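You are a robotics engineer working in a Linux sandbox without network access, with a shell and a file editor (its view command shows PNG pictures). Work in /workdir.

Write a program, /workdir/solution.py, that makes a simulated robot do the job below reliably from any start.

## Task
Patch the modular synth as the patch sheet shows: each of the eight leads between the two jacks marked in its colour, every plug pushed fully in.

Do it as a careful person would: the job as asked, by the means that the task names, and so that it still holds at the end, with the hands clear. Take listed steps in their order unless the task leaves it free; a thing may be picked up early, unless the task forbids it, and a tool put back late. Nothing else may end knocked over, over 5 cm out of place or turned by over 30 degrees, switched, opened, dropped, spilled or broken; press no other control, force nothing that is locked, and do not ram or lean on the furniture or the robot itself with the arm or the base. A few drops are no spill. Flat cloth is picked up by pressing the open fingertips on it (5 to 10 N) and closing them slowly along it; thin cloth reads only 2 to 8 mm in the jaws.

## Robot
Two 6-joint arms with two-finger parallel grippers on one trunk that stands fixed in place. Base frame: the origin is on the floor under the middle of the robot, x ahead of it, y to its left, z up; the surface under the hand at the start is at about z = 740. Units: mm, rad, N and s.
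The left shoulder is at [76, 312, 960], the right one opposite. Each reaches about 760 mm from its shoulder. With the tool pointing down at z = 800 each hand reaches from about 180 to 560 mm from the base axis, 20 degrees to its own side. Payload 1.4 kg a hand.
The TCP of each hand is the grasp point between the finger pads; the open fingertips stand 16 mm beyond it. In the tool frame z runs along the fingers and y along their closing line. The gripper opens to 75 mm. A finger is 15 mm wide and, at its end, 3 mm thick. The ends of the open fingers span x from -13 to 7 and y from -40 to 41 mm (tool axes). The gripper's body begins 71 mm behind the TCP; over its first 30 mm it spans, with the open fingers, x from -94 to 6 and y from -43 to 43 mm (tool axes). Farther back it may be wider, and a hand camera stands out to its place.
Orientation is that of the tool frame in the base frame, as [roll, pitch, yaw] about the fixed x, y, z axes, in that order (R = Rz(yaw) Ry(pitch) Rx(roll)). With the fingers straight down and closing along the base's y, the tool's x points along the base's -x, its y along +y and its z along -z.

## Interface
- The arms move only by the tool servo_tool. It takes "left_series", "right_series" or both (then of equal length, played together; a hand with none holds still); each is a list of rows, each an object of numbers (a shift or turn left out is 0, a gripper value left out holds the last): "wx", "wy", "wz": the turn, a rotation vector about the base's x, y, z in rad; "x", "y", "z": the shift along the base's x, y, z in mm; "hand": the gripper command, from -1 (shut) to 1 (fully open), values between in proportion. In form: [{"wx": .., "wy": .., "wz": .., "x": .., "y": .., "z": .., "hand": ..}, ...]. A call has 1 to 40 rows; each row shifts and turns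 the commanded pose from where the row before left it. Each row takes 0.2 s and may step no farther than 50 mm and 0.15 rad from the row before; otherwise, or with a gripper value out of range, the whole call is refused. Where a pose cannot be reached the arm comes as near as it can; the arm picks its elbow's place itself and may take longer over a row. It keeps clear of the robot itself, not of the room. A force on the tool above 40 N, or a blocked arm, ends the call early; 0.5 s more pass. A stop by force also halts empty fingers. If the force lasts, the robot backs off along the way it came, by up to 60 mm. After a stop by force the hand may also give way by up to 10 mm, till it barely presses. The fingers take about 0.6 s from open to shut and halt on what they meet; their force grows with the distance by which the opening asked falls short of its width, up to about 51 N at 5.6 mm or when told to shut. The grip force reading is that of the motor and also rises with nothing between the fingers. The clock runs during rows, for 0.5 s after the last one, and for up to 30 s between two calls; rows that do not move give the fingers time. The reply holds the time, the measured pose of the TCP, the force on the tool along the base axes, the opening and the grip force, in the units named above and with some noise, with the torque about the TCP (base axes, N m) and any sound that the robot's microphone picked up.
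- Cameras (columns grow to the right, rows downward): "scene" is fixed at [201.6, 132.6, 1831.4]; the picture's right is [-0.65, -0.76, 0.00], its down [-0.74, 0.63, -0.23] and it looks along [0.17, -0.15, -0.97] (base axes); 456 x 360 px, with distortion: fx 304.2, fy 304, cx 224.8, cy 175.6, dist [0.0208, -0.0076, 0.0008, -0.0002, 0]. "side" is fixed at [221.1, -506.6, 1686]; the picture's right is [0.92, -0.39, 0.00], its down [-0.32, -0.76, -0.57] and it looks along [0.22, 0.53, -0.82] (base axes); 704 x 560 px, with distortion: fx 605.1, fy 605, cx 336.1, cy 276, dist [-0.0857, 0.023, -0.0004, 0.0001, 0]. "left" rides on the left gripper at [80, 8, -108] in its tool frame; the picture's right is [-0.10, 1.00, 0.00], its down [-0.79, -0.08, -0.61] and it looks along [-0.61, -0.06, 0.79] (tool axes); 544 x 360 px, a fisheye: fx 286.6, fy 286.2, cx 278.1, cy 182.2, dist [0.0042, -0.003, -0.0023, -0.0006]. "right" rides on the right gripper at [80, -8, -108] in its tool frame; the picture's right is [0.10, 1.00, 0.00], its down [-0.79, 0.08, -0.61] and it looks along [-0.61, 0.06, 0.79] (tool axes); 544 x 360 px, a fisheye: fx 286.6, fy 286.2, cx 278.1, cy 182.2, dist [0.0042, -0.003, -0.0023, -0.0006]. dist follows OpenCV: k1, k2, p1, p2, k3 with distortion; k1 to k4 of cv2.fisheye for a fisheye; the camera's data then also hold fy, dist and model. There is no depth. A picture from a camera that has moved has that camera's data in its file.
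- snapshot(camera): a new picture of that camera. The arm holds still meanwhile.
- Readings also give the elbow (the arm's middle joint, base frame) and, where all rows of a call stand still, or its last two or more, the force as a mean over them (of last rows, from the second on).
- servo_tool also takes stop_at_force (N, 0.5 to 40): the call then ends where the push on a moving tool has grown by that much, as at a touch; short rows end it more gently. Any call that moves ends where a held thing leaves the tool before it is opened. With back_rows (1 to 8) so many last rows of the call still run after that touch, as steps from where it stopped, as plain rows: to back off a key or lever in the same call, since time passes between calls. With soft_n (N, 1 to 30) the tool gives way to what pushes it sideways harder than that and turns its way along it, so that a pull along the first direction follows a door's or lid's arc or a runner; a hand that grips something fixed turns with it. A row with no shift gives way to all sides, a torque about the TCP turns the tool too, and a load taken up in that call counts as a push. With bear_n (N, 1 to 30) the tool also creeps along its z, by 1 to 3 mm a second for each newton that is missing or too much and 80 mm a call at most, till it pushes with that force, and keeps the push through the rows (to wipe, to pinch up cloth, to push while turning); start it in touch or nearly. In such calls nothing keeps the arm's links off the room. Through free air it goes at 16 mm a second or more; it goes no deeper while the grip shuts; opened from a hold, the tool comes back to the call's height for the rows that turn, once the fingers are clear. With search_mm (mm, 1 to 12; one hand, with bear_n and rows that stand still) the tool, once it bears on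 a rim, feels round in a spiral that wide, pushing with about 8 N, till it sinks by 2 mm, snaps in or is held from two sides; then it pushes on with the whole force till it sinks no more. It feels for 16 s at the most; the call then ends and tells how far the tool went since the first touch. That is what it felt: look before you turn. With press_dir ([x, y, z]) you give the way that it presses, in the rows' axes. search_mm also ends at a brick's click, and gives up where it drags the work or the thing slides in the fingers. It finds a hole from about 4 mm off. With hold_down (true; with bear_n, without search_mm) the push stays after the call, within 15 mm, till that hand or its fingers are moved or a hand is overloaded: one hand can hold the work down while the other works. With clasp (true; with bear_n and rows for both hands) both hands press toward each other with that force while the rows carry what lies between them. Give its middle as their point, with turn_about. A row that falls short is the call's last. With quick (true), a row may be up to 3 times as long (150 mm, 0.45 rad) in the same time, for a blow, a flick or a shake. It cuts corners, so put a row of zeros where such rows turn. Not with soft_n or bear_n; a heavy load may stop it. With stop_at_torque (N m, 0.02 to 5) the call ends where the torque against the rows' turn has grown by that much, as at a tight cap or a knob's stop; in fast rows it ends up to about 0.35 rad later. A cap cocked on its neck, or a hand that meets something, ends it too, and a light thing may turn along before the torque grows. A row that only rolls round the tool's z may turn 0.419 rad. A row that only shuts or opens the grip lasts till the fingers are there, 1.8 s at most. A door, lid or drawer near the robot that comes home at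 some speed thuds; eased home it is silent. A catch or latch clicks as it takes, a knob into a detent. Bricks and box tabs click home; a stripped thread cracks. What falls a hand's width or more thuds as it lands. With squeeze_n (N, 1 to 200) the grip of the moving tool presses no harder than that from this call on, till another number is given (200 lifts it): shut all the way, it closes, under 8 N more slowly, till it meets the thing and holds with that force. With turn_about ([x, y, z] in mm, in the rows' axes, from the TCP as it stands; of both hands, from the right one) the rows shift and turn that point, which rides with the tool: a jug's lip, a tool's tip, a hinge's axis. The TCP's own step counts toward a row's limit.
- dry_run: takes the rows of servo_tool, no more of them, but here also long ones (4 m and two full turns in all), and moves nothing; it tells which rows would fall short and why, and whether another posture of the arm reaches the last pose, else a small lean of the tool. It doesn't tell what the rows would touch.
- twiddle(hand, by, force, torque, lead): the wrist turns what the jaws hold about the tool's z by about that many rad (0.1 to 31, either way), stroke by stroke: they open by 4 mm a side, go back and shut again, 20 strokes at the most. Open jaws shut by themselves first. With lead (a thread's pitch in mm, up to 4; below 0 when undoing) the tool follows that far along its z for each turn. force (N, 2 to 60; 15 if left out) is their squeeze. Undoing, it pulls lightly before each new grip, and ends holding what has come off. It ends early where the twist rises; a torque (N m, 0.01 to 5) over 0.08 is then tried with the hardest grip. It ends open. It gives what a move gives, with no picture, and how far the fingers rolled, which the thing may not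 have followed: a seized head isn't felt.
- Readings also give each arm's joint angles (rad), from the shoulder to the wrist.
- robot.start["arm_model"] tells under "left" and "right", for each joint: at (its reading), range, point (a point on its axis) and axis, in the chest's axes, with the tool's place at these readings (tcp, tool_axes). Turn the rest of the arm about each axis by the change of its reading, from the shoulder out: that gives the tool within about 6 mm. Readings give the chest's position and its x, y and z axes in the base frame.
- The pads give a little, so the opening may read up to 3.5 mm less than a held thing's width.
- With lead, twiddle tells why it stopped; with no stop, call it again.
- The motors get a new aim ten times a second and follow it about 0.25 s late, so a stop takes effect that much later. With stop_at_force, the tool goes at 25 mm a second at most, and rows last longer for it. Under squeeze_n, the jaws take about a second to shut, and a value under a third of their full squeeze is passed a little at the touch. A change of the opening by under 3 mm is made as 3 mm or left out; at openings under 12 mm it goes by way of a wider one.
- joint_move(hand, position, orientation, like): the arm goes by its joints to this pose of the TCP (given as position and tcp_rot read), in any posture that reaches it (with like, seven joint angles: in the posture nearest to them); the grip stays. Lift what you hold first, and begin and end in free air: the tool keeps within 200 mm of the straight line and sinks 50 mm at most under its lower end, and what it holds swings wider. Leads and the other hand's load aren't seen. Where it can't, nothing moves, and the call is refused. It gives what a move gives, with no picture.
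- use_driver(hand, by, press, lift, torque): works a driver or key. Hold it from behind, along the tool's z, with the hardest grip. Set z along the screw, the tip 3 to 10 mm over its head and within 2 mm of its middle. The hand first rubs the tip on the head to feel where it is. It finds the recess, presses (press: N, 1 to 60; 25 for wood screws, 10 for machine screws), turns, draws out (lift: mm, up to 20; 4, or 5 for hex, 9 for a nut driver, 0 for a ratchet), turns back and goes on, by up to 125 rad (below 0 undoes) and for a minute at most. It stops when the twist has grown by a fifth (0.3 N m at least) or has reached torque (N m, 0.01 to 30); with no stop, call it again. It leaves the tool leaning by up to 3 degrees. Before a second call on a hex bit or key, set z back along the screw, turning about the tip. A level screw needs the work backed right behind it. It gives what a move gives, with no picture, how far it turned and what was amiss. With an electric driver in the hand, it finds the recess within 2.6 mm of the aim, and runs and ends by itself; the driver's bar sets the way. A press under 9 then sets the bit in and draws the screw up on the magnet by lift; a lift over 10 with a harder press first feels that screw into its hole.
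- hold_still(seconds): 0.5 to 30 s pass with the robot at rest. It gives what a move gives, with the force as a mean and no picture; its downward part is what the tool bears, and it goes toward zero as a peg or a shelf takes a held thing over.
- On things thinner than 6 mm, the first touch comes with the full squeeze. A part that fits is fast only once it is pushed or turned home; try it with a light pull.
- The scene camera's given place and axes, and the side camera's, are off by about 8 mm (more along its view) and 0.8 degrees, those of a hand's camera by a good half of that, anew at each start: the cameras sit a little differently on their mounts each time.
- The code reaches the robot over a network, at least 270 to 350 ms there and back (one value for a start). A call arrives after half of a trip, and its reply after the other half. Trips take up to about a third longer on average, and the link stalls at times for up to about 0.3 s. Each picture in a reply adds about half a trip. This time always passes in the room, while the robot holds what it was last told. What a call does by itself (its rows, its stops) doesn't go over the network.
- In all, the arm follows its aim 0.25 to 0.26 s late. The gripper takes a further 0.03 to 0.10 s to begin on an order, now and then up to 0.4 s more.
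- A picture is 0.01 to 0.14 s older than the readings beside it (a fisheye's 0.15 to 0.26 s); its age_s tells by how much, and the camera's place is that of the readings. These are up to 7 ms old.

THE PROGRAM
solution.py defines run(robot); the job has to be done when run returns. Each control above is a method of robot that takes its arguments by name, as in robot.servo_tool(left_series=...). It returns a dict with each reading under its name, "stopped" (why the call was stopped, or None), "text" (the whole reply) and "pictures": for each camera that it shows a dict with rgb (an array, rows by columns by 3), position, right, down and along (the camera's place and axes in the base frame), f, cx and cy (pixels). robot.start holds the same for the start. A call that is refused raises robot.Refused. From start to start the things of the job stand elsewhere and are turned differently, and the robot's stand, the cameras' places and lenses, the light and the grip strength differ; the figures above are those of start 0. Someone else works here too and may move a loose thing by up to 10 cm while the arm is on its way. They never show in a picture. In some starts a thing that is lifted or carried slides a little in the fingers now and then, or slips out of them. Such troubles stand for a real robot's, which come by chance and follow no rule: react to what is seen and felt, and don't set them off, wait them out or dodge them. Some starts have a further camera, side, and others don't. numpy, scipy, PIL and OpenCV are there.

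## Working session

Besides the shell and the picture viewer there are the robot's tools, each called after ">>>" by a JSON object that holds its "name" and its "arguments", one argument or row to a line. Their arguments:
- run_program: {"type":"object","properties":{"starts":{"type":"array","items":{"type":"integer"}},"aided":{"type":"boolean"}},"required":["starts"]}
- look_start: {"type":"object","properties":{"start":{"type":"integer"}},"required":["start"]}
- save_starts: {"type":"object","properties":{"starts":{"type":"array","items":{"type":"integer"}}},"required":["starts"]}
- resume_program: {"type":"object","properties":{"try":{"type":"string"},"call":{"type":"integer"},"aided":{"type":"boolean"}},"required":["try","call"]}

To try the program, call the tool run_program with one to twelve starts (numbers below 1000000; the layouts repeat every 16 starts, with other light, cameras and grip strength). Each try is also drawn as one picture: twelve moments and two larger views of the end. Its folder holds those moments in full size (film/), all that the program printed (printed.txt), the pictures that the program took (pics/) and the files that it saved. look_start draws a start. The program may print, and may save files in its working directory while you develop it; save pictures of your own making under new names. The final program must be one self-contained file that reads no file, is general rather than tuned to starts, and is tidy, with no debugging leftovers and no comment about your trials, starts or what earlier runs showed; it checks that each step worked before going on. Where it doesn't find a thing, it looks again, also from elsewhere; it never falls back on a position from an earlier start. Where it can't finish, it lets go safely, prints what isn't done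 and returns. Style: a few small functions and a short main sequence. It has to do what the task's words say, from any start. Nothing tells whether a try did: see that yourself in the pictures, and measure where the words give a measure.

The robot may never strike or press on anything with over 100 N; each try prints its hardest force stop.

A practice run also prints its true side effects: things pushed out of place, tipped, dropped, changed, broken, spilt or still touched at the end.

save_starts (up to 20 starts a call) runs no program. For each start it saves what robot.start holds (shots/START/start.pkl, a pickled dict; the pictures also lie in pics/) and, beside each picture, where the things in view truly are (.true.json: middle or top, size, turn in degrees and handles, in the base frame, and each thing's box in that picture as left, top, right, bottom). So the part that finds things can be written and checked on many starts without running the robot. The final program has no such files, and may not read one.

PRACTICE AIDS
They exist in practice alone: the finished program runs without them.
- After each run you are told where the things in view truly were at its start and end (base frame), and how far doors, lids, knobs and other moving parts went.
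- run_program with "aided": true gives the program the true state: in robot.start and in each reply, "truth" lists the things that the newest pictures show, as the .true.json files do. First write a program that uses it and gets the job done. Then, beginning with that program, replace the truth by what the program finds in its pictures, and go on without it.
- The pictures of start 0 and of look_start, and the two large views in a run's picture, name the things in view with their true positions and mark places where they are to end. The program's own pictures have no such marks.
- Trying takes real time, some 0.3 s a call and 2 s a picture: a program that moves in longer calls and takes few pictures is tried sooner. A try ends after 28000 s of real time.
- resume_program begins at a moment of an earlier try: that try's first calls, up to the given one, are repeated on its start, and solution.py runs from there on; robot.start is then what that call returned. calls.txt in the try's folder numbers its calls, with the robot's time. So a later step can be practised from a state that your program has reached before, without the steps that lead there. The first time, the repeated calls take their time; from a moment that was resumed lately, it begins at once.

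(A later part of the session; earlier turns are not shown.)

```bash
cd /workdir; cat src/e_arm.py src/d_plugs.py
```

```text
# ---------------------------------------------------------------- moving an arm

STIFFNESS = np.array([280, 280, 350, 11.5, 11.5, 11.5]) * 1000.0
SLIT = 6.0  # an opening that hides little from the camera and cannot pinch a cord


class Setback(Exception):
    """A step didn't work and has to be tried anew."""


def tried(step, *args):
    """Runs a step and tells whether it went through."""
    try:
        step(*args)
    except Setback as setback:
        say('SETBACK', step.__name__, [a for a in args if isinstance(a, str)], setback)
        print(f'Setback: {setback}.')  # FINAL
        return False
    return True


def as_rows(steps):
    return [dict(zip(('x', 'y', 'z', 'wx', 'wy', 'wz'), map(float, step))) for step in steps]


def finger_points(opening):
    """Points on the fingers: ten at each height, five of them on each finger, from the ends up to the heels."""
    z = np.array([16, 10, 4, -3, -11, -20, -29, -37, -43, -47, -50.0])
    back = np.interp(-z, [-16, 0, 20, 29, 37, 44, 50], [-4.5, -20, -40, -50, -61, -76, -95])
    thick = np.interp(-z, [-16, 0, 20, 40, 50], [3, 6, 12, 21, 25])
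    return np.array([(x, s * (opening / 2 + y), zi) for zi, b, t in zip(z, back, thick) for s in (1, -1)
                     for x, y in ((7, 0), (7, t), (b / 2, 0.85 * t), (b, 0), (b, 0.7 * t))])


def hand_points(opening):
    """Points on the fingers, the gripper's body, its motor and the camera."""
    body = grid(np.linspace(8, -95, 7), np.linspace(-45, 45, 5), [-66, -88])
    motor, camera = grid([-16, -55, -95], [-28, 28], [-110, -141]), grid([62, 98], [-26, 26], [-92, -128])
    return np.r_[finger_points(opening), np.c_[body, motor, camera].T]


def carried(p, R, X):
    """Where points given in tool axes are, for each tool pose."""
    return p[..., None, :] + X @ np.swapaxes(R, -1, -2)


class Arm:
    """An arm and its camera. Its poses are the readings, corrected by what the camera last saw of the panel."""

    def __init__(self, robot, hand):
        self.robot, self.hand, self.reading = robot, hand, robot.start
        self.offset, self.usual_offset, self.sights = np.zeros(6), np.zeros(6), []
        self.mount, self.white = nominal_mount(hand), np.zeros(2)
        self.parked = inverse(hand, np.array([260, 460 * SIDE[hand], 977]), DOWN)[0]
        self.command, self.force = None, np.zeros(3)
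        self.snapped = self.popped = False
        self.tip = self.axis = self.doubt = self.width = None

    def read(self, name):
        return np.array(self.reading[f'{self.hand}_{name}'])

    def joints(self):
        R = Rotation.from_euler('xyz', self.read('tcp_rot')).as_matrix()
        return inverse(self.hand, self.read('position'), R)[0] + self.offset

    def pose(self):
        return forward(self.hand, self.joints())[:2]

    def radial(self, point):
        return np.arctan2(point[..., 1] - 300 * SIDE[self.hand], point[..., 0] - 60)

    def slant(self):
        return np.arctan2(self.axis[0], self.axis[2])

    def tip_place(self):
        p, R = self.pose()
        return p + R @ self.tip

    def holds_plug(self):
        return 7 < self.read('opening') < 10

    def outline(self, q):
        """Balls that fill the hand and the forearm: middles and radii."""
        p, R, links = forward(self.hand, q)
        hand = carried(p, R, hand_points(10)[::6])
        forearm = np.linspace(links[..., 1, :], links[..., 2, :], 4, axis=-2)
        return np.concatenate([hand, forearm, links[..., 3:, :]], -2), np.repeat([12, 50], [hand.shape[-2], 5])

    def steps(self, path):
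        p, R, _ = forward(self.hand, path)
        return np.c_[np.diff(p, axis=0), rotvec(R[1:] @ R[:-1].transpose(0, 2, 1))]

    def send(self, rows):
        try:
            self.reading = self.robot.servo_tool(**{self.hand + '_series': rows})
        except self.robot.Refused:
            raise Setback('a move was refused')
        self.snapped |= 'snap' in str(self.reading.get('heard'))
        self.popped |= 'pop' in str(self.reading.get('heard'))
        if self.reading['stopped']:
            self.command = None
            raise Setback('a move was stopped')

    def follow(self, goals, step=35.0, opening=None, still=0):
        """Moves through these joint angles."""
        self.offset = self.offset + (self.usual_offset - self.offset) * min(1, norm(goals[-1] - self.joints()) ** 2)
        path = [self.joints()]
        for goal in goals:
            steps = self.steps(np.linspace(path[-1], goal, 21) - self.offset)
            count = np.ceil(20 * max(norm(steps[:, :3]).max() / step, norm(steps[:, 3:]).max() / 0.13, 0.01))
            path += list(np.linspace(path[-1], goal, int(count) + 1)[1:])
        self.command, self.force = None, np.zeros(3)
        rows = as_rows(self.steps(np.array(path + [path[-1]] * still) - self.offset))
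        if opening is not None:
            rows[0]['hand'] = opening / 37.5 - 1
        for i in range(0, len(rows), 40):
            self.send(rows[i:i + 40])

    def solve(self, p, R):
        q, margin = inverse(self.hand, p, R)
        if margin < 0:
            raise Setback('a pose is out of reach')
        return q

    def move(self, p, R, **options):
        self.follow([self.solve(p, R)], **options)

    def shift(self, by, **options):
        """Moves by this much, or by as large a part of it as is within reach."""
        p, R = self.pose()
        q, margin = inverse(self.hand, p + np.outer([1, 0.75, 0.5, 0.25, 0], by), R)
        self.follow([q[np.argmax(margin > 0)]], **options)

    def grip(self, opening):
        self.width = 0 if opening == 0 else None
        self.send([{'hand': opening / 37.5 - 1}])
        if opening == 0:
            self.width = self.read('opening')

    def nudge(self, shift, push=(0, 0, 0), spin=0.0):
        """Shifts the command, and leads the soft joints so that the held tip pushes that much more."""
        J = jacobian(self.hand, self.joints(), self.tip_place())
        if self.command is None:
            self.command = self.joints() - self.offset
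        goal = self.command + np.linalg.solve(J, np.r_[shift, 0, 0, spin]) + J[:3].T @ push / STIFFNESS
        steps = self.steps(np.linspace(self.command, goal, 3))
        self.command, self.force = goal, self.force + push
        self.send(as_rows(steps) + [{'x': 0}])

    def relax(self):
        """Takes back what the nudges have led the joints by."""
        for rows in (5, 2, 1):
            if self.command is not None:
                last, self.command = self.command, self.joints() - self.offset
                self.send(as_rows(self.steps(np.linspace(last, self.command, rows + 1))))
        self.command, self.force = None, np.zeros(3)

    def eye(self, picture, opening):
        """A view in tool axes."""
        view = View(picture, *self.mount)
        view.clear, view.white = gripper_mask(view, opening), self.white
        return view

    def picture(self):
        """A new view, placed by the arm's pose."""
        view = self.eye(self.robot.snapshot(camera=self.hand)['pictures'][self.hand], float(self.read('opening')))
        p, R = self.pose()
        view.t, view.R, view.joints = p + R @ view.t, R @ view.R, self.joints() - self.offset
        return view

    def tool_of(self, view):
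        R = view.R @ self.mount[1].T
        return view.t - R @ self.mount[0], R

    def trust(self, view):
        p, R = self.tool_of(view)
        self.offset = inverse(self.hand, p, R)[0] - view.joints
        if view.met > 120 and self.command is None and all(norm(view.joints - s[0]) > 0.15 for s in self.sights):
            self.sights.append((view.joints, p, R))


# ---------------------------------------------------------------- the bench and the room it leaves

TRUNK_FRONT = 110.0


def box_distance(X, low, high):
    beyond = np.maximum(np.subtract(low, X), X - high)
    return norm(np.maximum(beyond, 0)) + np.minimum(beyond.max(-1), 0)


class Bench:
    """What is known of the synth, the sheet and the leads."""

    def __init__(self, robot):
        self.arms = {hand: Arm(robot, hand) for hand in SIDE}
        self.synth = self.sheet = self.span = self.edge = self.faint = None
        self.patch, self.seen = {}, {}
        self.plugged, self.seated = set(), set()

    def place(self, X):
        return self.synth[0] + np.asarray(X) @ self.synth[1].T

    def local(self, X):
        return (X - self.synth[0]) @ self.synth[1]

    def jack(self, jack):
        return self.place(jack_place(jack))

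    def open_jacks(self, colour):
        return [jack for jack in self.patch[colour] if jack not in self.plugged]

    def filled_jacks(self, colour):
        return [jack for jack in self.patch[colour] if jack in self.plugged]

    def inset(self, X):
        """How far points lie behind the table's front edge."""
        return X[..., 0] - np.interp(X[..., 1], *self.edge)

    def before_synth(self, y, distance):
        """The point on the table that lies so far before the synth's front wall, at that y of the synth's."""
        return self.place([-65 - distance, y, TABLE - PANEL])

    def off_wall(self, X):
        """The level step from the synth's walls out to a point."""
        Y = self.local(X)
        return self.synth[1][:, :2] @ (Y[:2] - np.clip(Y[:2], [-65, -176], [65, 176]))

    def room(self, X):
        """Distance to the synth with its knobs and plugs, and to the sheet."""
        Y = self.local(X)
        room = np.minimum(box_distance(Y, [-66, -176, -99], [66, 176, 1]),
                          box_distance(Y, [26, -160, 0], [43, 160, 17]))
        near = room < 90
        for jack in self.plugged:
            foot = jack_place(jack)
            room[near] = np.minimum(room[near], box_distance(Y[near], foot, foot + 28 * UP) - 5)
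        if self.sheet:
            Y = (X - self.sheet[0]) @ self.sheet[1]
            room = np.minimum(room, box_distance(Y, [-195, -220, -200], [125, 220, 10]))
        return room

    def clearance(self, arm, p, R, opening, touch=0.0):
        """For tool poses: joint angles, room to the joints' limits, and the hand's distance from everything.

        The fingers may touch the table, and their ends may come nearer to the synth than the rest by touch."""
        q, margin = inverse(arm.hand, p, R)
        points = hand_points(opening)
        X, links = carried(p, R, points), forward(arm.hand, q)[2][..., 1:, :]
        gaps = [self.room(X) + touch * (points[:, 2] > -12), X[..., points[:, 2] < -60, 2] - TABLE,
                X[..., 0] - TRUNK_FRONT, np.minimum(self.room(links), links[..., 2] - TABLE) - 45]
        return q, margin, np.concatenate(gaps, -1).min(-1)

    def look(self, arm, shift=7.0):
        """A view from the arm; where it shows enough of the panel, that corrects the arm's pose."""
        view = arm.picture()
        if shift and register(view, self.synth, shift, 0.02):
            arm.trust(view)
        return view


def raised(arm, q, height):
    """Joint angles that bring the hand's lowest point up to a height, drawing back where the reach ends."""
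    p, R, _ = forward(arm.hand, q)
    rise = max(0, height - carried(p, R, hand_points(20))[:, 2].min())
    back, part = grid(np.arange(0, 150, 10), [1, 0.75, 0.5, 0.25, 0])
    qs, margin = inverse(arm.hand, p + np.outer(part * rise, UP) - np.outer(back, heading(arm.radial(p))), R)
    return qs[np.argmin(back + 2 * rise * (1 - part) + 1e4 * (margin < 0.03))] if margin.max() >= 0.03 else q


def park(arm):
    if norm(arm.joints() - arm.parked) > 0.25:
        arm.follow([raised(arm, arm.joints(), 930), arm.parked])


def travel(bench, arm, goal, **options):
    """Goes up, across and down to the goal, the other arm out of the way."""
    park(bench.arms[OTHER[arm.hand]])
    arm.follow([raised(arm, arm.joints(), 910), raised(arm, goal, 910), goal], **options)


def around(point, x, y, z=0):
    return point + np.stack(grid([-x, 0, x], [-y, 0, y], np.unique([-z, z])), 1)


def viewpoint(bench, arm, targets, offset, beside=None):
    """Joint angles that put the camera at about that offset from the targets, with them and the panel in sight."""
    eye, middle = arm.eye(arm.robot.start['pictures'][arm.hand], SLIT), targets.mean(0)
    free = np.minimum(cv2.distanceTransform(eye.clear.astype(np.uint8), cv2.DIST_L2, 3) / 30, 1)
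    marks = bench.place(np.stack(grid([-55, -28, 20], np.arange(-150, 151, 30), [0]), 1))

    def poses(x):
        R = leaning(arm.radial(middle) + x[..., 3], 0.45 + x[..., 4])
        return middle + offset + norm(offset) * x[..., :3] - R @ arm.mount[0], R

    def score(x):
        p, R = poses(x)
        q, margin, gap = bench.clearance(arm, p, R, 10)
        if beside is not None:
            balls, radii = arm.outline(q)
            gap = np.minimum(gap, (norm(balls[:, :, None] - beside[0]) - radii[:, None] - beside[1]).min((1, 2)))
        seen, panel = (sample(free, eye.project((X - p[:, None]) @ R)) for X in (targets, marks))
        return (6 * seen.mean(1) + 2 * np.minimum((panel > 0.2).mean(1), 0.7) - 8 * norm(x[:, :3]) ** 2
                - 0.2 * x[:, 3] ** 2 - 30 * np.maximum(0.12 - margin, 0)
                - 0.2 * np.maximum(40 - gap, 0) - 0.05 * np.maximum(830 - p[:, 2], 0))

    return arm.solve(*poses(maximise(score, [0.15, 0.15, 0.15, 0.5, 0.4], 8, 200)[0]))

# ---------------------------------------------------------------- plugs in pictures

PIN = 14.0
MIDDLE = 24.0
UNKNOWN = 0.3
SYNTH_SHARES = {'black': [(-182, 182)], 'orange': [(-180, -166), (166, 180)]}
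Plug = namedtuple('Plug', 'middle axis score')


def covered(view, X):
    """Marks the pixels of a solid that these points fill."""
    mask = np.zeros_like(view.clear)
    uv = view.project(X).astype(int)
    uv = uv[(uv >= 0).all(1) & (uv < mask.shape[::-1]).all(1)]
    mask[uv[:, 1], uv[:, 0]] = 1
    return cv2.morphologyEx(mask, cv2.MORPH_CLOSE, np.ones((13, 13)))


def colour_strength(view, colour):
    """How much each pixel looks like that colour, from 0 to 1."""
    rgb = cv2.GaussianBlur(view.rgb, (0, 0), 0.6)
    if colour != 'black':
        return np.clip(1.4 * likeness_to(colour, chroma(rgb) - view.white) - 0.25, 0, 1)
    light = rgb.mean(2)
    around = cv2.morphologyEx(light, cv2.MORPH_CLOSE, np.ones((27, 27)))
    return np.clip((0.85 - light / (around + 1)) / 0.45, 0, 1) * (norm(chroma(rgb) - view.white) < 0.25)


def colour_map(bench, view, colour):
    """How much each pixel looks like a loose part of that lead; zero where the background could not tell."""
    like = colour_strength(view, colour)
    if colour == bench.faint:
        like = cv2.morphologyEx(np.minimum(2.3 * like, 1), cv2.MORPH_CLOSE, np.ones((5, 5)))
    broad = cv2.dilate(cv2.erode(np.float32(like > 0.3), np.ones((27, 27))), np.ones((61, 61)))
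    known = view.clear * (1 - broad)
    alike = [((-67, a, -51), (67, b, 3)) for a, b in SYNTH_SHARES.get(colour, [])]
    alike += [(jack_place(j) - [6, 6, 0], jack_place(j) + [6, 6, 30]) for j in bench.filled_jacks(colour)]
    for low, high in alike:
        known *= 1 - covered(view, bench.place(np.stack(grid(*np.linspace(low, high, 60).T), 1)))
    return ((like - UNKNOWN) * known).astype(np.float32)


def plug_pattern():
    """Points around a plug's outline: length from the tip, offset to the side, weight, shift with the view."""
    parts = [([16, 20, 24, 28, 32], [-3.6, 3.6], 0.8, 0), ([15.2], [-3, 0, 3], 0.3, 1), ([39, 44, 50], [0], 0.3, 0),
             ([16, 20, 24, 28, 32], [-6.5, 6.5], -0.6, 0), ([12.6], [-3.2, 3.2], -0.3, 1),
             ([4, 9], [0], -0.2, 1), ([40, 45], [-5.2, 5.2], -0.3, -1)]
    return np.array([(s, t, w / len(ss) / len(ts), k) for ss, ts, w, k in parts for s in ss for t in ts]).T / [
        [1], [1], [1.4], [1]]


PATTERN = plug_pattern()


def plug_score(sights, middle, axis):
    """How well plugs with these middles and axes (toward the tip) fit the (view, colour map) pairs; at most 1."""
    length, aside, weight, shift = PATTERN
    total = 0
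    for view, image in sights:
        ray = unit(middle - view.t)
        across = np.cross(axis, ray)
        bulge = 4 * np.abs((axis * ray).sum(-1)) / np.maximum(norm(across), 0.3)
        ahead = MIDDLE - length + shift * bulge[..., None]
        X = middle[..., None, :] + ahead[..., None] * axis[..., None, :] + aside[:, None] * unit(across)[..., None, :]
        total = total + sample(image, view.project(X)) @ weight
    return total / len(sights)


def refine_plug(sights, middle, axis, shift=2.0, lean=0.15):
    """The best fit near a guess. One view leaves the plug's distance and its lean toward the camera as they are."""
    ray = unit(middle - sights[0][0].t)
    along = np.outer(ray, ray)
    free, swing = (np.eye(3), np.eye(3)) if len(sights) > 1 else (np.eye(3) - along, along)

    def plugs(x):
        return middle + x[..., :3] @ free, turn(x[..., 3:] @ swing) @ axis

    def score(x):
        middles, axes = plugs(x)
        sunk = TABLE + 1 - middles[:, 2] - np.minimum(MIDDLE * axes[:, 2], -10 * axes[:, 2] - 3)
        doubt = 0.02 * np.maximum(sunk, 0) if len(sights) > 1 else 0.015 * (1 - axes @ axis) / lean ** 2
        return plug_score(sights, middles, axes) - doubt

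    best, value = maximise(score, [shift] * 3 + [lean] * 3, 8, 150)
    return Plug(*plugs(best), value)


def laid_flat(plug, view):
    """The plug that lies flat on the table and looks the same in this view."""
    ends = view.at_height(view.project(plug.middle + np.outer([0, 10], plug.axis)), TABLE + 4.5)
    return Plug(ends[0], unit(ends[1] - ends[0]), plug.score)


def find_plugs(sights, allowed):
    """The plugs that these sights show, the best first. With one sight they are taken to lie on the table."""
    view, image = sights[0]
    heights, slopes = ([4.5], [0]) if len(sights) == 1 else (np.arange(3, 78, 4), [0, 22, 45, 68, 88])
    rows, columns = np.nonzero(cv2.blur(image, (3, 3)) > 0.2)
    middles = np.concatenate([view.at_height(np.c_[columns, rows], TABLE + z) for z in heights])
    middles = middles[allowed(middles)]
    if len(middles) == 0:
        return []
    thick = sum(sample(cv2.GaussianBlur(m, (0, 0), 2.5) - cv2.GaussianBlur(m, (0, 0), 9), v.project(middles))
                for v, m in sights)
    middles = middles[np.argsort(-thick)[:8000]]
    middles = middles[np.sort(np.unique(middles // 2.5, axis=0, return_index=True)[1])[:800]]
    axes = np.concatenate([np.cos(s) * heading(np.linspace(0, 2 * np.pi, int(1 + 24 * np.cos(s)), False))
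                           - np.sin(s) * UP for s in np.radians(slopes)])
    scores = np.stack([plug_score(sights, middles, axis + 0 * middles) for axis in axes], 1)
    fits, plugs = [], []
    for _ in range(6):
        i, j = np.unravel_index(scores.argmax(), scores.shape)
        fits.append(refine_plug(sights, middles[i], axes[j]))
        scores[norm(middles - fits[-1].middle) < 8] = scores[i] = -1
    for fit in sorted(fits, key=lambda plug: -plug.score):
        pixels = [view.project(plug.middle + np.outer(np.arange(-22, 15, 4), plug.axis)) for plug in plugs]
        apart = 7 * view.focal[0] / norm(fit.middle - view.t)
        if fit.score > 0.5 and all(norm(line - view.project(fit.middle)).min() > apart for line in pixels):
            flat = len(sights) == 1 or (fit.middle[2] < TABLE + 8 and abs(fit.axis[2]) < 0.17)
            plugs.append(laid_flat(fit, view) if flat else fit)
    return plugs[:2]


def paleness(rgb):
    """High for the table and the panel's light parts, and low for any plug, even a pink one."""
    return np.minimum(rgb.min(2), np.maximum(2.2 * rgb[..., 1] - 1.2 * rgb[..., 0], 0.3 * rgb[..., 1]))


def held_tips(views, mount, tip, axis):
    """The likely tips of a held plug in tool axes, with their contrast, from the outline that these views share."""
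    camera = View(views[0].picture, *mount)
    image = np.log(np.max([paleness(view.rgb) for view in views], axis=0) + 20)
    outline = [(13.3, y, -1, 0) for y in (-3.6, -3, -2.4, 2.4, 3, 3.6)] + [(0, 0, -1, 0)] * 2
    outline += [(s, k * 1.7, 0, k) for s in (3, 6, 9, 12) for k in (-1, 1)] + [(14.3, k * 4.4, 0, k) for k in (-1, 1)]
    X, outward = np.moveaxis(np.reshape(outline, (-1, 2, 2)) @ [-axis, [0, 1, 0]], 1, 0)
    along, aside = grid(np.arange(-9, 16, 0.1), np.arange(-1.5, 1.5, 0.1))
    tips = tip * [1, 0, 1] + np.outer(along, axis) + np.outer(aside, [0, 1, 0])
    contrast = sum(k * sample(image, camera.project(tips[:, None] + X + k * d * outward))
                   for k in (1, -1) for d in (0.3, 0.7)).mean(1) / 2
    least = max(0.12, contrast.max() - 0.13)
    while contrast.max() > least:
        best = contrast.argmax()
        yield tips[best], contrast[best]
        contrast[np.abs(along - along[best]) < 2.5] = 0


def held_plug(views, poses, tip, axis, ray, doubt):
    """The tip and axis of a held plug in tool axes, and how clearly these views from the side show its pin.

    The tip lies on the ray, and the axis is off by about doubt. Each view but the first has a tool pose, and is
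    compared with those before it."""
    depth, swing = grid(np.arange(-10, 10, 0.25), np.radians(np.arange(-27, 28, 1.5)))
    tips, axes = tip + np.outer(depth, ray), about(1, swing) @ axis
    length, aside = grid([1, 3, 5, 7, 9, 11], [-2.7, -1, 1, 2.7])
    images = [view.rgb / view.rgb.mean() for view in views]
    total = -0.01 * ((swing / doubt) ** 2 + (depth / min(40 * doubt, 5)) ** 2)
    for i, (view, (p, R)) in enumerate(zip(views[1:], poses), 1):
        window = np.ix_(*[np.clip(np.arange(-60, 60) + int(c), 0, size - 1)
                          for c, size in zip(view.project(p + R @ tip)[::-1], view.grey.shape)])
        change = np.min([np.abs(images[i] - np.median(images[i][window] / (earlier[window] + 1e-3)) * earlier).mean(2)
                         for earlier in images[:i]], axis=0)
        change = np.minimum(change / 0.25, 1) - 0.4
        for finger in np.swapaxes(finger_points(9)[:70].reshape(-1, 2, 5, 3), 0, 1):
            hull = cv2.convexHull(view.project(carried(p, R, finger.reshape(-1, 3))).round().astype(np.int32))
            cv2.polylines(cv2.fillConvexPoly(change, hull, 0), [hull], True, 0, 2)
        ends, ways = p + tips @ R.T, axes @ R.T
        across = unit(np.cross(ways, ends - view.t))
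        X = ends[:, None] - length[:, None] * ways[:, None] + aside[:, None] * across[:, None]
        total = total + sample(change, view.project(X)) @ np.sign(2 - np.abs(aside)) / 12 / len(poses)
    best = total.argmax()
    return tips[best], axes[best], total[best]
```

```bash
cd /workdir; cat src/a_geom.py src/b_view.py src/c_panel.py
```

```text
from collections import namedtuple

import cv2
import numpy as np
from scipy.ndimage import median_filter
from scipy.optimize import least_squares
from scipy.spatial.transform import Rotation

SIDE = {'left': 1.0, 'right': -1.0}
OTHER = {'left': 'right', 'right': 'left'}
UP = np.array([0.0, 0.0, 1.0])
TABLE = 740.0
PANEL = 792.5
RNG = np.random.default_rng(0)


# ---------------------------------------------------------------- geometry

def norm(v):
    return np.linalg.norm(v, axis=-1)


def unit(v):
    v = np.asarray(v, float)
    return v / np.maximum(norm(v), 1e-12)[..., None]


def turn(w):
    return Rotation.from_rotvec(w).as_matrix()


def rotvec(R):
    return Rotation.from_matrix(R).as_rotvec()


def about(axis, angle):
    angle = np.asarray(angle, float)
    R = np.zeros(angle.shape + (3, 3))
    i, j = (axis + 1) % 3, (axis + 2) % 3
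    R[..., axis, axis] = 1
    R[..., i, i] = R[..., j, j] = np.cos(angle)
    R[..., j, i] = np.sin(angle)
    R[..., i, j] = -np.sin(angle)
    return R


def heading(angle):
    return np.stack([np.cos(angle), np.sin(angle), 0 * np.asarray(angle)], -1)


def grid(*axes):
    return [a.ravel() for a in np.meshgrid(*axes, indexing='ij')]


def maximise(score, spread, rounds=7, count=300):
    """Cross-entropy search around zero; score takes one candidate in each row."""
    spread = np.asarray(spread, float)
    mean, cov = np.zeros(len(spread)), np.diag(spread ** 2)
    best = mean
    for i in range(rounds):
        x = np.vstack([best, RNG.multivariate_normal(mean, cov, count * (3 if i == 0 else 1))])
        value = score(x)
        top = np.argsort(-value)[:count // 10]
        best, mean = x[top[0]], x[top].mean(0)
        cov = 1.2 * np.cov(x[top].T) + np.diag(spread ** 2) * 1e-4
    return best, value[top[0]]


# ---------------------------------------------------------------- arm model

DOWN = np.diag([-1.0, 1.0, -1.0])
WRIST_TO_TCP = np.array([44.0, 0.0, 166.3])
Q_LOW = np.array([-2.583, -1.535, 0.035, -1.535, 0.035, -2.059])
Q_HIGH = np.array([3.019, 2.059, 3.054, 1.535, 3.106, 2.059])


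def leaning(azimuth, lean, roll=0.0):
    """Tool axes for fingers that lean toward an azimuth, the camera underneath."""
    return about(2, azimuth) @ about(0, roll) @ about(1, -np.asarray(lean)) @ DOWN


def forward(hand, q):
    """TCP, tool axes and the places of shoulder, elbow and both wrist joints."""
    s = SIDE[hand]
    R1 = about(2, -s * q[..., 0])
    R2 = R1 @ about(1, q[..., 1])
    R3 = R2 @ about(1, q[..., 2] - np.pi / 2)
    R4 = R3 @ about(1, q[..., 3] - np.pi / 2)
    R = R4 @ about(0, s * (q[..., 4] - np.pi / 2)) @ about(2, s * q[..., 5]) @ DOWN
    shoulder = np.array([60, 300 * s, 960.1]) + R1 @ [20, 0, 0]
    elbow = shoulder + R2 @ [0, 0, 264]
    pitch = elbow + R3 @ [245, 0, 60]
    wrist = pitch + R4 @ [0, 0, -74]
    return wrist + R @ WRIST_TO_TCP, R, np.stack([shoulder, elbow, pitch, wrist], -2)


def inverse(hand, p, R):
    """Joint angles for a tool pose, and the room left to the nearest limit (rad)."""
    s = SIDE[hand]
    w = p - R @ WRIST_TO_TCP - [60, 300 * s, 960.1]
    azimuth = np.arctan2(w[..., 1], w[..., 0])
    M = about(2, -azimuth) @ R @ DOWN
    pitch = np.arctan2(M[..., 0, 2], M[..., 2, 2])
    yaw = -np.arcsin(np.clip(M[..., 1, 2], -1, 1))
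    roll = np.arctan2(M[..., 1, 0], M[..., 1, 1])
    r = np.hypot(w[..., 0], w[..., 1]) - 20 + 74 * np.sin(pitch)
    z = w[..., 2] + 74 * np.cos(pitch)
    span, forearm = np.hypot(r, z), np.hypot(245, 60)
    upper = np.arctan2(r, z) - np.arccos(np.clip((span ** 2 + 264 ** 2 - forearm ** 2) / (528 * span), -1, 1))
    lower = np.arctan2(60, 245) - np.arctan2(z - 264 * np.cos(upper), r - 264 * np.sin(upper))
    q = np.stack([-s * azimuth, upper, lower - upper + np.pi / 2, pitch - lower + np.pi / 2,
                  s * yaw + np.pi / 2, s * roll], -1)
    return q, np.minimum(np.minimum(q - Q_LOW, Q_HIGH - q).min(-1), (264 + forearm - span) / 100)


def jacobian(hand, q, point):
    """Motion (mm, rad) of a point that rides on the tool, for each joint."""
    p, R, _ = forward(hand, q)
    ps, Rs, _ = forward(hand, q + 1e-5 * np.eye(6))
    return np.c_[ps + Rs @ (R.T @ (point - p)) - point, rotvec(Rs @ R.T)].T / 1e-5


# ---------------------------------------------------------------- pictures

def sample(image, uv):
    """Bilinear values at pixel positions of any shape; zero outside the image."""
    flat = np.asarray(uv, np.float32).reshape(-1, 2)
    padded = np.zeros((-(-len(flat) // 512) * 512, 2), np.float32)
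    padded[:len(flat)] = flat
    values = cv2.remap(image, padded.reshape(-1, 512, 2), None, cv2.INTER_LINEAR)
    return values.reshape((-1,) + image.shape[2:])[:len(flat)].reshape(uv.shape[:-1] + image.shape[2:])


class View:
    """A fisheye picture with the camera's place t and axes R."""

    def __init__(self, picture, t, R):
        self.picture, self.rgb = picture, picture['rgb'].astype(np.float32)
        self.focal = np.array([picture['f'], picture['fy']])
        self.centre = np.array([picture['cx'], picture['cy']])
        self.dist = np.r_[picture['dist'][::-1], 1.0]
        self.grey = np.log(self.rgb.mean(2) + 20)
        self.clear = np.ones(self.grey.shape, np.float32)
        self.t, self.R, self.met = t, R, 0

    def pixel(self, X):
        r = np.hypot(X[..., 0], X[..., 1]) + 1e-9
        angle = np.arctan2(r, X[..., 2])
        return self.centre + self.focal * X[..., :2] * (angle * np.polyval(self.dist, angle ** 2) / r)[..., None]

    def project(self, X):
        return self.pixel((X - self.t) @ self.R)

    def ray(self, uv):
        xy = (np.asarray(uv, float) - self.centre) / self.focal
        r = norm(xy) + 1e-9
        angle = r
        for _ in range(6):
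            angle = r / np.polyval(self.dist, angle ** 2)
        return np.concatenate([xy * (np.sin(angle) / r)[..., None], np.cos(angle)[..., None]], -1) @ self.R.T

    def at_height(self, uv, z):
        ray = self.ray(uv)
        return self.t + ray * ((z - self.t[2]) / ray[..., 2])[..., None]


def fit_regions(view, X, tone, pivot, shift, lean):
    """Camera pose in which the points X best show their light (1) or dark (-1) tone."""
    image = np.dstack([cv2.GaussianBlur(view.grey, (0, 0), 1.2), view.clear])
    spread = np.array([lean] * 3 + [shift] * 3)

    def poses(x):
        D = turn(x[..., :3])
        return pivot + D @ (view.t - pivot) + x[..., 3:], D @ view.R

    def score(x):
        t, R = poses(x)
        values = sample(image, view.pixel((X - t[:, None]) @ R))
        return correlation(values[..., 0], tone, values[..., 1] > 0.99) - 0.004 * ((x / spread) ** 2).sum(1)

    best, value = maximise(score, spread)
    view.t, view.R = poses(best)
    return value


def correlation(values, tone, seen):
    count = np.maximum(seen.sum(-1, keepdims=True), 1)
    a = (values - (values * seen).sum(-1, keepdims=True) / count) * seen
    b = (tone - (tone * seen).sum(-1, keepdims=True) / count) * seen
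    return (a * b).sum(-1) / np.sqrt((a * a).sum(-1) * (b * b).sum(-1) + 1e-6) * np.minimum(count[..., 0] / 90, 1)


def fit_edges(view, X, along, lighter, shift, lean, reaches):
    """Refines the camera pose on known edges; tells which edge points are met, and which are in sight."""
    smooth = cv2.GaussianBlur(view.rgb.mean(2), (0, 0), 0.7)
    slope = np.dstack([cv2.Sobel(smooth, -1, 1, 0), cv2.Sobel(smooth, -1, 0, 1)]) / 8
    t0, R0 = view.t, view.R
    prior = np.diag([1 / lean ** 2] * 3 + [1 / shift ** 2] * 3)
    for reach in reaches:
        uv = view.project(X)
        normal = unit((view.project(X + along) - uv)[:, ::-1] * [1, -1])
        normal *= np.sign(((view.project(X + lighter) - uv) * normal).sum(1))[:, None]
        steps = np.arange(-reach - 1, reach + 1.1, 0.5)
        rise = (sample(slope, uv[:, None] + steps[:, None] * normal[:, None]) * normal[:, None]).sum(2)
        peak = rise[:, 1:-1].argmax(1) + 1
        a, b, c = (rise[np.arange(len(X)), peak + k] for k in (-1, 0, 1))
        goal = uv + normal * (steps[peak] + 0.25 * (a - c) / np.minimum(a - 2 * b + c, -1e-6))[:, None]
        seen = sample(view.clear, uv) > 0.99
        found = seen & (b > 0.04 * (sample(smooth, goal) + 20)) & (b >= a) & (b >= c)
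        for _ in range(4):
            Y = (X - view.t) @ view.R
            uv = view.pixel(Y)
            miss = ((goal - uv) * normal).sum(1)
            D = np.stack([((view.pixel(Y + 0.01 * e) - uv) * normal).sum(1) * 100 for e in np.eye(3)], 1)
            J = np.c_[np.cross(D, Y), -D @ view.R.T]
            weight = 4 * found / (1 + (4 * miss / reach) ** 2) ** 2
            step = np.linalg.solve(J.T @ (J * weight[:, None]) + prior,
                                   J.T @ (weight * miss) + prior @ np.r_[rotvec(view.R.T @ R0), t0 - view.t])
            view.t, view.R = view.t + step[3:], view.R @ turn(step[:3])
    return found & (np.abs(miss) < 0.8), seen


# ---------------------------------------------------------------- the hand in its own camera

def nominal_mount(hand):
    s = SIDE[hand]
    R = np.array([[-0.0976 * s, -0.787, -0.6092], [0.9952, -0.0772 * s, -0.0597 * s], [0, -0.612, 0.7908]])
    return np.array([80, 8 * s, -108.0]), Rotation.from_matrix(R).as_matrix()


def fit_mount(hand, pictures):
    """The camera's true place on the gripper, from the outline of the open fingers."""
    z = np.arange(14, -31, -2.0)
    outer = np.interp(-z, [-14, -10, -5, 0, 10, 20, 30], [40.1, 40.8, 41.7, 42.4, 44.4, 48.2, 52.45])
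    back = np.interp(-z, [-14, -10, 0, 30], [-7, -11, -18.9, -36.9])
    edges = []
    for s in (1, -1):
        for line, lighter in ((np.c_[7 + 0 * z, s * outer, z], s), (np.c_[back, s * 37.5 + 0 * z, z], -s)):
            edges += [(*p, *a, 0, lighter, 0) for p, a in zip(line, unit(np.gradient(line, axis=0)))]
        edges += [(x, s * 37.5, 16, 1, 0, 0, 0, -s, 0.5) for x in (-3, 0, 3)]
        edges += [(7, s * 38.6, 16, 0, 1, 0, 0, 0, 1)] * 4
    X, along, lighter = np.split(np.array(edges), 3, axis=1)
    view = View(dict(pictures[0], rgb=np.max([p['rgb'] for p in pictures], axis=0)), *nominal_mount(hand))
    fit_regions(view, np.r_[X + 2 * lighter, X + 5 * lighter, X - 1.2 * lighter],
                np.repeat([1, 1, -1], len(X)), view.t, 7, 0.01)
    met, seen = fit_edges(view, X, along, lighter, 10, 0.01, (4, 3, 2, 2))
    return (view.t, view.R) if met.sum() > 0.6 * seen.sum() else None


def gripper_mask(view, opening):
    """Marks the pixels that the fingers and the gripper's body hide; the view is in tool axes."""
    clear = np.zeros(view.grey.shape, np.float32)
    clear[3:300, 3:-3] = 1
    for s in (1, -1):
        outline = [(7, 16, 3), (-5, 16, 2), (7, 0, 6), (7, -20, 12), (-31, -20, 8), (7, -40, 23), (7, -62, 30),
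                   (-60, -50, 20)]
        corners = np.array([(x, s * (opening / 2 + y), z) for x, z, thick in outline for y in (0, thick)])
        cv2.fillConvexPoly(clear, cv2.convexHull(view.project(corners).astype(np.int32)), 0)
    cv2.fillConvexPoly(clear, cv2.convexHull(view.project(np.array(
        [(x, y, z) for x in (8, -60) for y in (-55, 55) for z in (-58, -80)])).astype(np.int32)), 0)
    return cv2.erode(clear, np.ones((3, 3)))


# ---------------------------------------------------------------- the synth's panel

MODULE = 55.0
ROWS = (-44.6, -10.5)
DARK_MODULES = (1, 4)
NUT = 2.0


def module_tone(y):
    return np.where(np.isin((3 * MODULE - y) // MODULE, DARK_MODULES), -1.0, 1.0)


def panel_regions():
    """Points of the panel and of its black front wall, with their tone."""
    x, y = grid([-59, -51, -38, -33, -23, -18, -3, 6, 15, 51, 59], (np.arange(48) - 23.5) * MODULE / 8)
    tone = module_tone(y) * np.where((x > -54) & (x < -28), -1, 1)
    wall_y, wall_z = grid(np.arange(-154, 155, 14.0), [-4, -14, -30])
    return (np.r_[np.c_[x, y, 0 * x], np.c_[0 * wall_y - 65, wall_y, wall_z]], np.r_[tone, -np.ones(len(wall_y))])


def panel_edges(eye):
    """Points on the panel's edges, each with the edge's direction and its lighter side.

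    To an eye beyond one of the synth's ends, the rim of the wooden cheek stands for that edge."""
    edges = []
    for y in np.add.outer((np.arange(6) - 2.5) * MODULE, np.arange(-21, 22, 6)).ravel():
        tone = module_tone(y)
        edges += [(-27.5, y, 0, 0, 1, 0, tone, 0, 0), (-54.7, y, 0, 0, 1, 0, -tone, 0, 0)]
        if tone > 0:
            edges.append((-63.05, y, 0, 0, 1, 0, 1, 0, 0))
    for y in MODULE * np.array([-3, -2, -1, 1, 2, 3]):
        lighter = np.sign(module_tone(y + 1) - module_tone(y - 1)) if abs(y) < 150 else -np.sign(y)
        rim = float(abs(y) > 150 and (y - eye[1]) * lighter > eye[2] / 2)
        edges += [(x, y - rim * lighter / 2, rim, 1, 0, 0, 0, lighter, 0) for x in np.r_[-61, -58, -23:61:5]]
    return np.split(np.array(edges, float), 3, axis=1)


def search_panel(view, xs, height, slope, scale):
    """Rough place and axes of the panel, or of its drawing, wherever it is in the picture."""
    X, tone = panel_regions()
    X, tone = scale * X[X[:, 2] == 0][::5], tone[X[:, 2] == 0][::5]
    image = np.dstack([cv2.GaussianBlur(view.grey, (0, 0), 2), view.clear])
    places = np.stack(grid(xs, np.arange(-330, 331, 9.0), [height]), 1)
    found = []
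    for yaw in np.radians(np.arange(-30, 31, 4)):
        axes = about(2, yaw) @ about(1, -slope)
        values = sample(image, view.project(places[:, None] + X @ axes.T))
        likeness = correlation(values[..., 0], tone, values[..., 1] > 0.99)
        found.append((likeness.max(), places[likeness.argmax()], axes))
    return max(found, key=lambda f: f[0])[1:]


def register(view, frame, shift, lean, scale=1.0):
    """Moves the view's camera to where the panel in that frame says it is; tells whether that worked.

    The edges are fitted from one beginning after another, till most of them are met."""
    place, axes = frame
    t0, R0 = view.t, view.R
    X, tone = panel_regions()
    used = (X[:, 2] == 0) | (scale == 1)
    points, along, lighter = panel_edges((t0 - place) @ axes / scale)
    edges = place + scale * points @ axes.T, along @ axes.T, lighter @ axes.T
    fit_regions(view, place + scale * X[used] @ axes.T, tone[used], view.t + 130 * view.R[:, 2], shift, lean)
    starts = [(view.t, view.R, ()), (t0, R0, (14, 10)), (t0 + 5 * UP, R0, ())]
    starts += [(t0 + RNG.normal(0, 3, 3), R0 @ turn(RNG.normal(0, 0.02, 3)), (10,)) for _ in range(20)]
    best = -np.inf, 0, 0, t0, R0
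    for i, (view.t, view.R, wider) in enumerate(starts):
        met, seen = map(np.sum, fit_edges(view, *edges, shift, lean, (*wider, 6, 4, 3, 2, 2)))
        best = max(best, (met - norm(view.t - t0), met, seen, view.t, view.R), key=lambda fit: fit[0])
        if i > 0 and (best[1] > 0.68 * best[2] or best[2] < 70):
            break
    _, view.met, seen, view.t, view.R = best
    if view.met < max(70, 0.4 * seen, min(7 * norm(view.t - t0), 120)):
        view.t, view.R, view.met = t0, R0, 0
    return view.met > 0


def locate_panel(view, xs, height, slope=0.0, scale=1.0):
    """The frame of the panel, or of its drawing, as this view's camera sees it; None if it doesn't."""
    place, axes = search_panel(view, xs, height, slope, scale)
    t0, R0 = view.t, view.R
    register(view, (place, axes), 12, 0.05, scale)
    back, t = R0 @ view.R.T, view.t
    view.t, view.R = t0, R0
    return (t0 + back @ (place - t), back @ axes) if view.met > 120 else None


def jack_place(jack):
    row, column = jack
    return np.array([ROWS[row], (5.5 - column) * MODULE / 2, NUT])


# ---------------------------------------------------------------- colours and the patch sheet

CHROMA = {'red': (1.0, 0.55), 'orange': (0.52, 0.82), 'yellow': (0.05, 1.1), 'green': (-0.74, 0.14),
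          'blue': (-0.42, -0.72), 'purple': (0.34, -0.52), 'pink': (0.46, -0.04)}
COLOURS = (*CHROMA, 'black')
SHEET_SLOPE, SHEET_SCALE = np.radians(60), 1.195


def chroma(rgb):
    r, g, b = np.moveaxis(np.log(rgb + 12), -1, 0)
    return np.stack([r - g, (r + g) / 2 - b], -1)


def likeness_to(colour, tint):
    """0 for no trace of the colour, 1 for its full strength."""
    aim = np.array(CHROMA[colour])
    along = tint @ unit(aim)
    across = np.abs(tint @ unit([aim[1], -aim[0]]))
    return along / norm(aim) * np.clip(2 - across / (0.07 + 0.16 * np.abs(along)), 0, 1)


def read_sheet(view, frame):
    """The two jacks of each colour, as (row, column); None unless every mark is plain to see."""
    place, axes = frame
    jacks = [(row, column) for row in (0, 1) for column in range(12)]
    ring = heading(np.arange(12) * np.pi / 6)
    dots = SHEET_SCALE * np.array([jack_place(j) * [1, 1, 0] for j in jacks])[:, None]
    inner, middle, outer = (view.project(place + (dots + r * ring) @ axes.T) for r in (2.0, 3.8, 7.6))
    if sample(view.clear, outer).min() < 0.5:
        return None
    rim = np.median(sample(view.rgb, outer), 1)
    white = np.median(chroma(rim[np.argsort(-rim.sum(1))[:12]]), 0)
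    tint = chroma(sample(view.rgb, inner).mean(1)) - white
    marks = {colour: likeness_to(colour, tint) for colour in CHROMA}
    marks['black'] = (np.median(sample(view.grey, outer), 1) - sample(view.grey, middle).mean(1)) * (norm(tint) < 0.3)
    patch = {}
    for colour, strength in marks.items():
        order = np.argsort(-strength)
        if strength[order[1]] < max(0.25, 1.4 * strength[order[2]]):
            return None
        patch[colour] = sorted(jacks[i] for i in order[:2])
    return patch if len({j for pair in patch.values() for j in pair}) == 2 * len(COLOURS) else None
```

```bash
cd /workdir/dev; cat n.sh s2.sh seg.sh; cat t84.py; python t84.py 30 2>&1 | tail -30
```

```text
#!/bin/bash
# n.sh run start : compact notes
sed -E 's/array\(//g; s/np\.float64\(([^)]*)\)/\1/g; s/np\.int64\(([^)]*)\)/\1/g; s/\.0([],) ])/\1/g; s/([0-9])\.([], ])/\1\2/g; s/ +/ /g; s/\[ /[/g; s/ \]/]/g; s/\]\)/]/g; s/ ,/,/g' /workdir/runs/$(printf %03d $1)_start$2/notes.txt
#!/bin/bash
# s2.sh run start : only the takes that didn't go smoothly
/workdir/dev/n.sh $1 $2 | grep -E "take |DONE|SETBACK|STOP|relocate|end real|Error|File|heard [^s]|] wall [0-9]" | sed -E 's/^\[([0-9]+) [0-9]+s\]/\1/; s/SETBACK (next_step )?/!! /; s/DONE [a-z]+ \(.*\) /ok /; s/take //; s/\(([01]), ([0-9]+)\)/\1.\2/; s/ True//; s/\[.[a-z]+.\] //; s/ left/ L/; s/ right/ R/; s/stopped in row//; s/the force on the tool passed its limit at//; s/the plug //' | cut -c1-46 | awk '{if($2=="ok" && p!="" && $1-pn<100){p="";next} if(p!="")printf "%s;",p; p=""; if($4~/^[01]\./){p=$0;pn=$1} else printf "%s;",$0}'; echo
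#!/bin/bash
# seg.sh run start from to [grep]
/workdir/dev/n.sh $1 $2 | awk -v a=$3 -v b=$4 '{n=substr($1,2)+0; if(n>=a&&n<=b) print}' | sed -E 's/^\[([0-9]+) [0-9]+s\]/\1/; s/(\.[0-9])[0-9]/\1/g' | grep -E "${5:-.}" | cut -c1-170
# foot height of every plug after its DONE
from lib import *
import re,subprocess
for r in [x for a in sys.argv[1].split(',') for x in (runs(int(a)) if ':' not in a else [a])]:
    L=Log(r); txt=subprocess.run(['./n.sh',*r.split(':')],capture_output=True,text=True).stdout
    done={(int(m[3]),int(m[4])):(int(m[1]),m[2]) for m in re.finditer(r'\[(\d+) \d+s\] DONE (\w+) \((\d), (\d+)\)',txt)}
    H={j:[] for j in done}; hs=np.arange(-3,8,.25)
    for n in sorted(L.looks):
        l=L.looks[n]
        if l['met']<110: continue
        sy=l['state']['synth']; v=None; S={}
        for j,(n0,c) in done.items():
            hole=sy[0]+sy[1]@jack_place(j)
            if n<=n0 or norm(l['t']-hole)>215: continue
            v=v or L.view(n)
            if sample(v.clear,v.project(hole))<.99: continue
            if c not in S: S[c]=colour_strength(v,c)
            st=sample(S[c],v.project(hole+4.5*unit((v.t-hole)*[1,1,0])+np.outer(hs,UP)))
            if st[-6:].min()>.5 and st[0]<.5: H[j].append(hs[len(hs)-np.argmax(st[::-1]<.5)-1])
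    print(r,' '.join(f"{done[j][1][:3]}{'FB'[j[0]]}:{np.median(H[j]):.1f}({len(H[j])})" if H[j] else done[j][1][:3]+'-' for j in done),flush=True)
30:30 redB:0.0(155) redF:0.0(217) yelB:0.2(280) yelF:0.5(264) oraB:0.8(257) oraF:0.2(116) greB:0.8(208) greF:3.4(104) bluB:1.5(169) bluF:-0.5(227) purB:-1.0(54) purF:-0.2(173) blaF:-1.2(153) pinB:0.2(14) pinF:-0.2(24)
30:32 redB:-0.5(218) redF:-0.5(244) yelB:-0.2(154) yelF:-0.2(291) oraB:-0.5(115) greB:2.2(89) greF:0.0(185) bluB:-0.2(201) bluF:0.2(165) purB:-0.2(143) purF:0.0(176) blaF:-1.5(91) blaB:-1.1(44) pinF:-1.2(32) pinB:0.4(2)
30:33 redB:-0.5(155) redF:-0.5(213) yelB:-0.2(158) yelF:-0.2(262) oraB:-0.2(93) greB:0.2(44) greF:0.2(107) bluB:-0.2(111) bluF:-0.5(107) purB:-0.2(56) purF:0.0(71) blaF:-1.5(69) blaB:-1.2(17) pinF:-0.2(21) pin-
30:36 redB:5.5(80) redF:-0.2(132) yelB:0.0(144) yelF:0.0(134) oraB:0.0(66) oraF:-0.2(33) greB:3.8(93) greF:0.5(42) bluB:-0.2(99) bluF:-0.2(78) purB:-0.5(47) purF:0.0(64) blaF:-1.5(46) blaB:-1.8(5) pin- pin-
30:38 redB:-0.2(158) redF:-0.2(161) yelB:0.0(26) yelF:-0.2(142) oraB:0.0(63) oraF:-0.8(53) greB:0.2(94) greF:0.0(43) bluB:-0.5(126) bluF:0.0(87) purB:-0.2(105) purF:0.0(106) blaF:-1.5(103) blaB:-1.2(58) pinF:-1.8(5)
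30:41 redB:-0.5(133) redF:-0.5(167) yelB:-0.2(132) yelF:-0.2(137) oraB:-0.5(75) oraF:-0.8(58) greB:0.5(48) greF:0.2(106) bluB:0.0(68) bluF:-0.2(97) purB:-0.5(93) purF:-0.2(86) blaF:-1.5(67) blaB:-2.0(49) pinB:-0.5(39) pin-
30:46 redB:-0.2(82) redF:0.0(174) yelB:0.2(170) yelF:0.5(161) oraB:0.2(138) oraF:-0.2(47) greB:0.8(104) greF:0.5(108) bluB:-0.2(135) bluF:-0.2(101) purB:-0.2(49) purF:0.0(64) blaF:-1.2(45) blaB:-1.6(10) pinF:-1.1(6) pin-
30:51 redB:-0.2(100) redF:-0.5(140) yelB:0.0(119) yelF:-0.2(114) oraB:-0.5(80) oraF:-0.5(34) greB:1.2(103) greF:0.5(81) bluB:-0.5(143) bluF:1.2(120) purB:-0.5(110) purF:0.0(103) blaF:-1.5(86) blaB:-1.5(52) pinB:-0.2(34) pin-
30:55 redB:-0.2(108) redF:-0.2(99) yelB:0.1(92) yelF:0.2(137) oraB:0.0(103) oraF:-0.2(28) greB:-0.5(28) greF:0.2(73) bluB:-0.8(90) bluF:-0.8(91) purB:-0.5(46) purF:-0.2(55) blaF:-1.8(46) bla- pin- pin-
30:58 redB:-0.2(86) redF:-0.2(92) yelB:0.0(110) yelF:0.0(99) oraB:-0.2(86) oraF:-0.2(23) greB:5.2(45) greF:0.2(45) bluB:-0.2(136) bluF:-0.2(72) purB:6.0(90) purF:0.0(158) blaF:-1.8(141) blaB:-1.0(101) pinF:-0.5(56) pin-
```

```bash
cd /workdir/dev; for s in 30 32 33 36 38 41 46 51 55 58; do echo "== $s"; grep -c . ../runs/030_start$s/calls.txt; grep -E "SETBACK" ../runs/030_start$s/printed.txt | cut -c1-150; done
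```

```text
== 30
3401
== 32
2906
== 33
1726
== 36
1296
== 38
1666
== 41
1438
== 46
1461
== 51
1757
== 55
1482
== 58
1535
```

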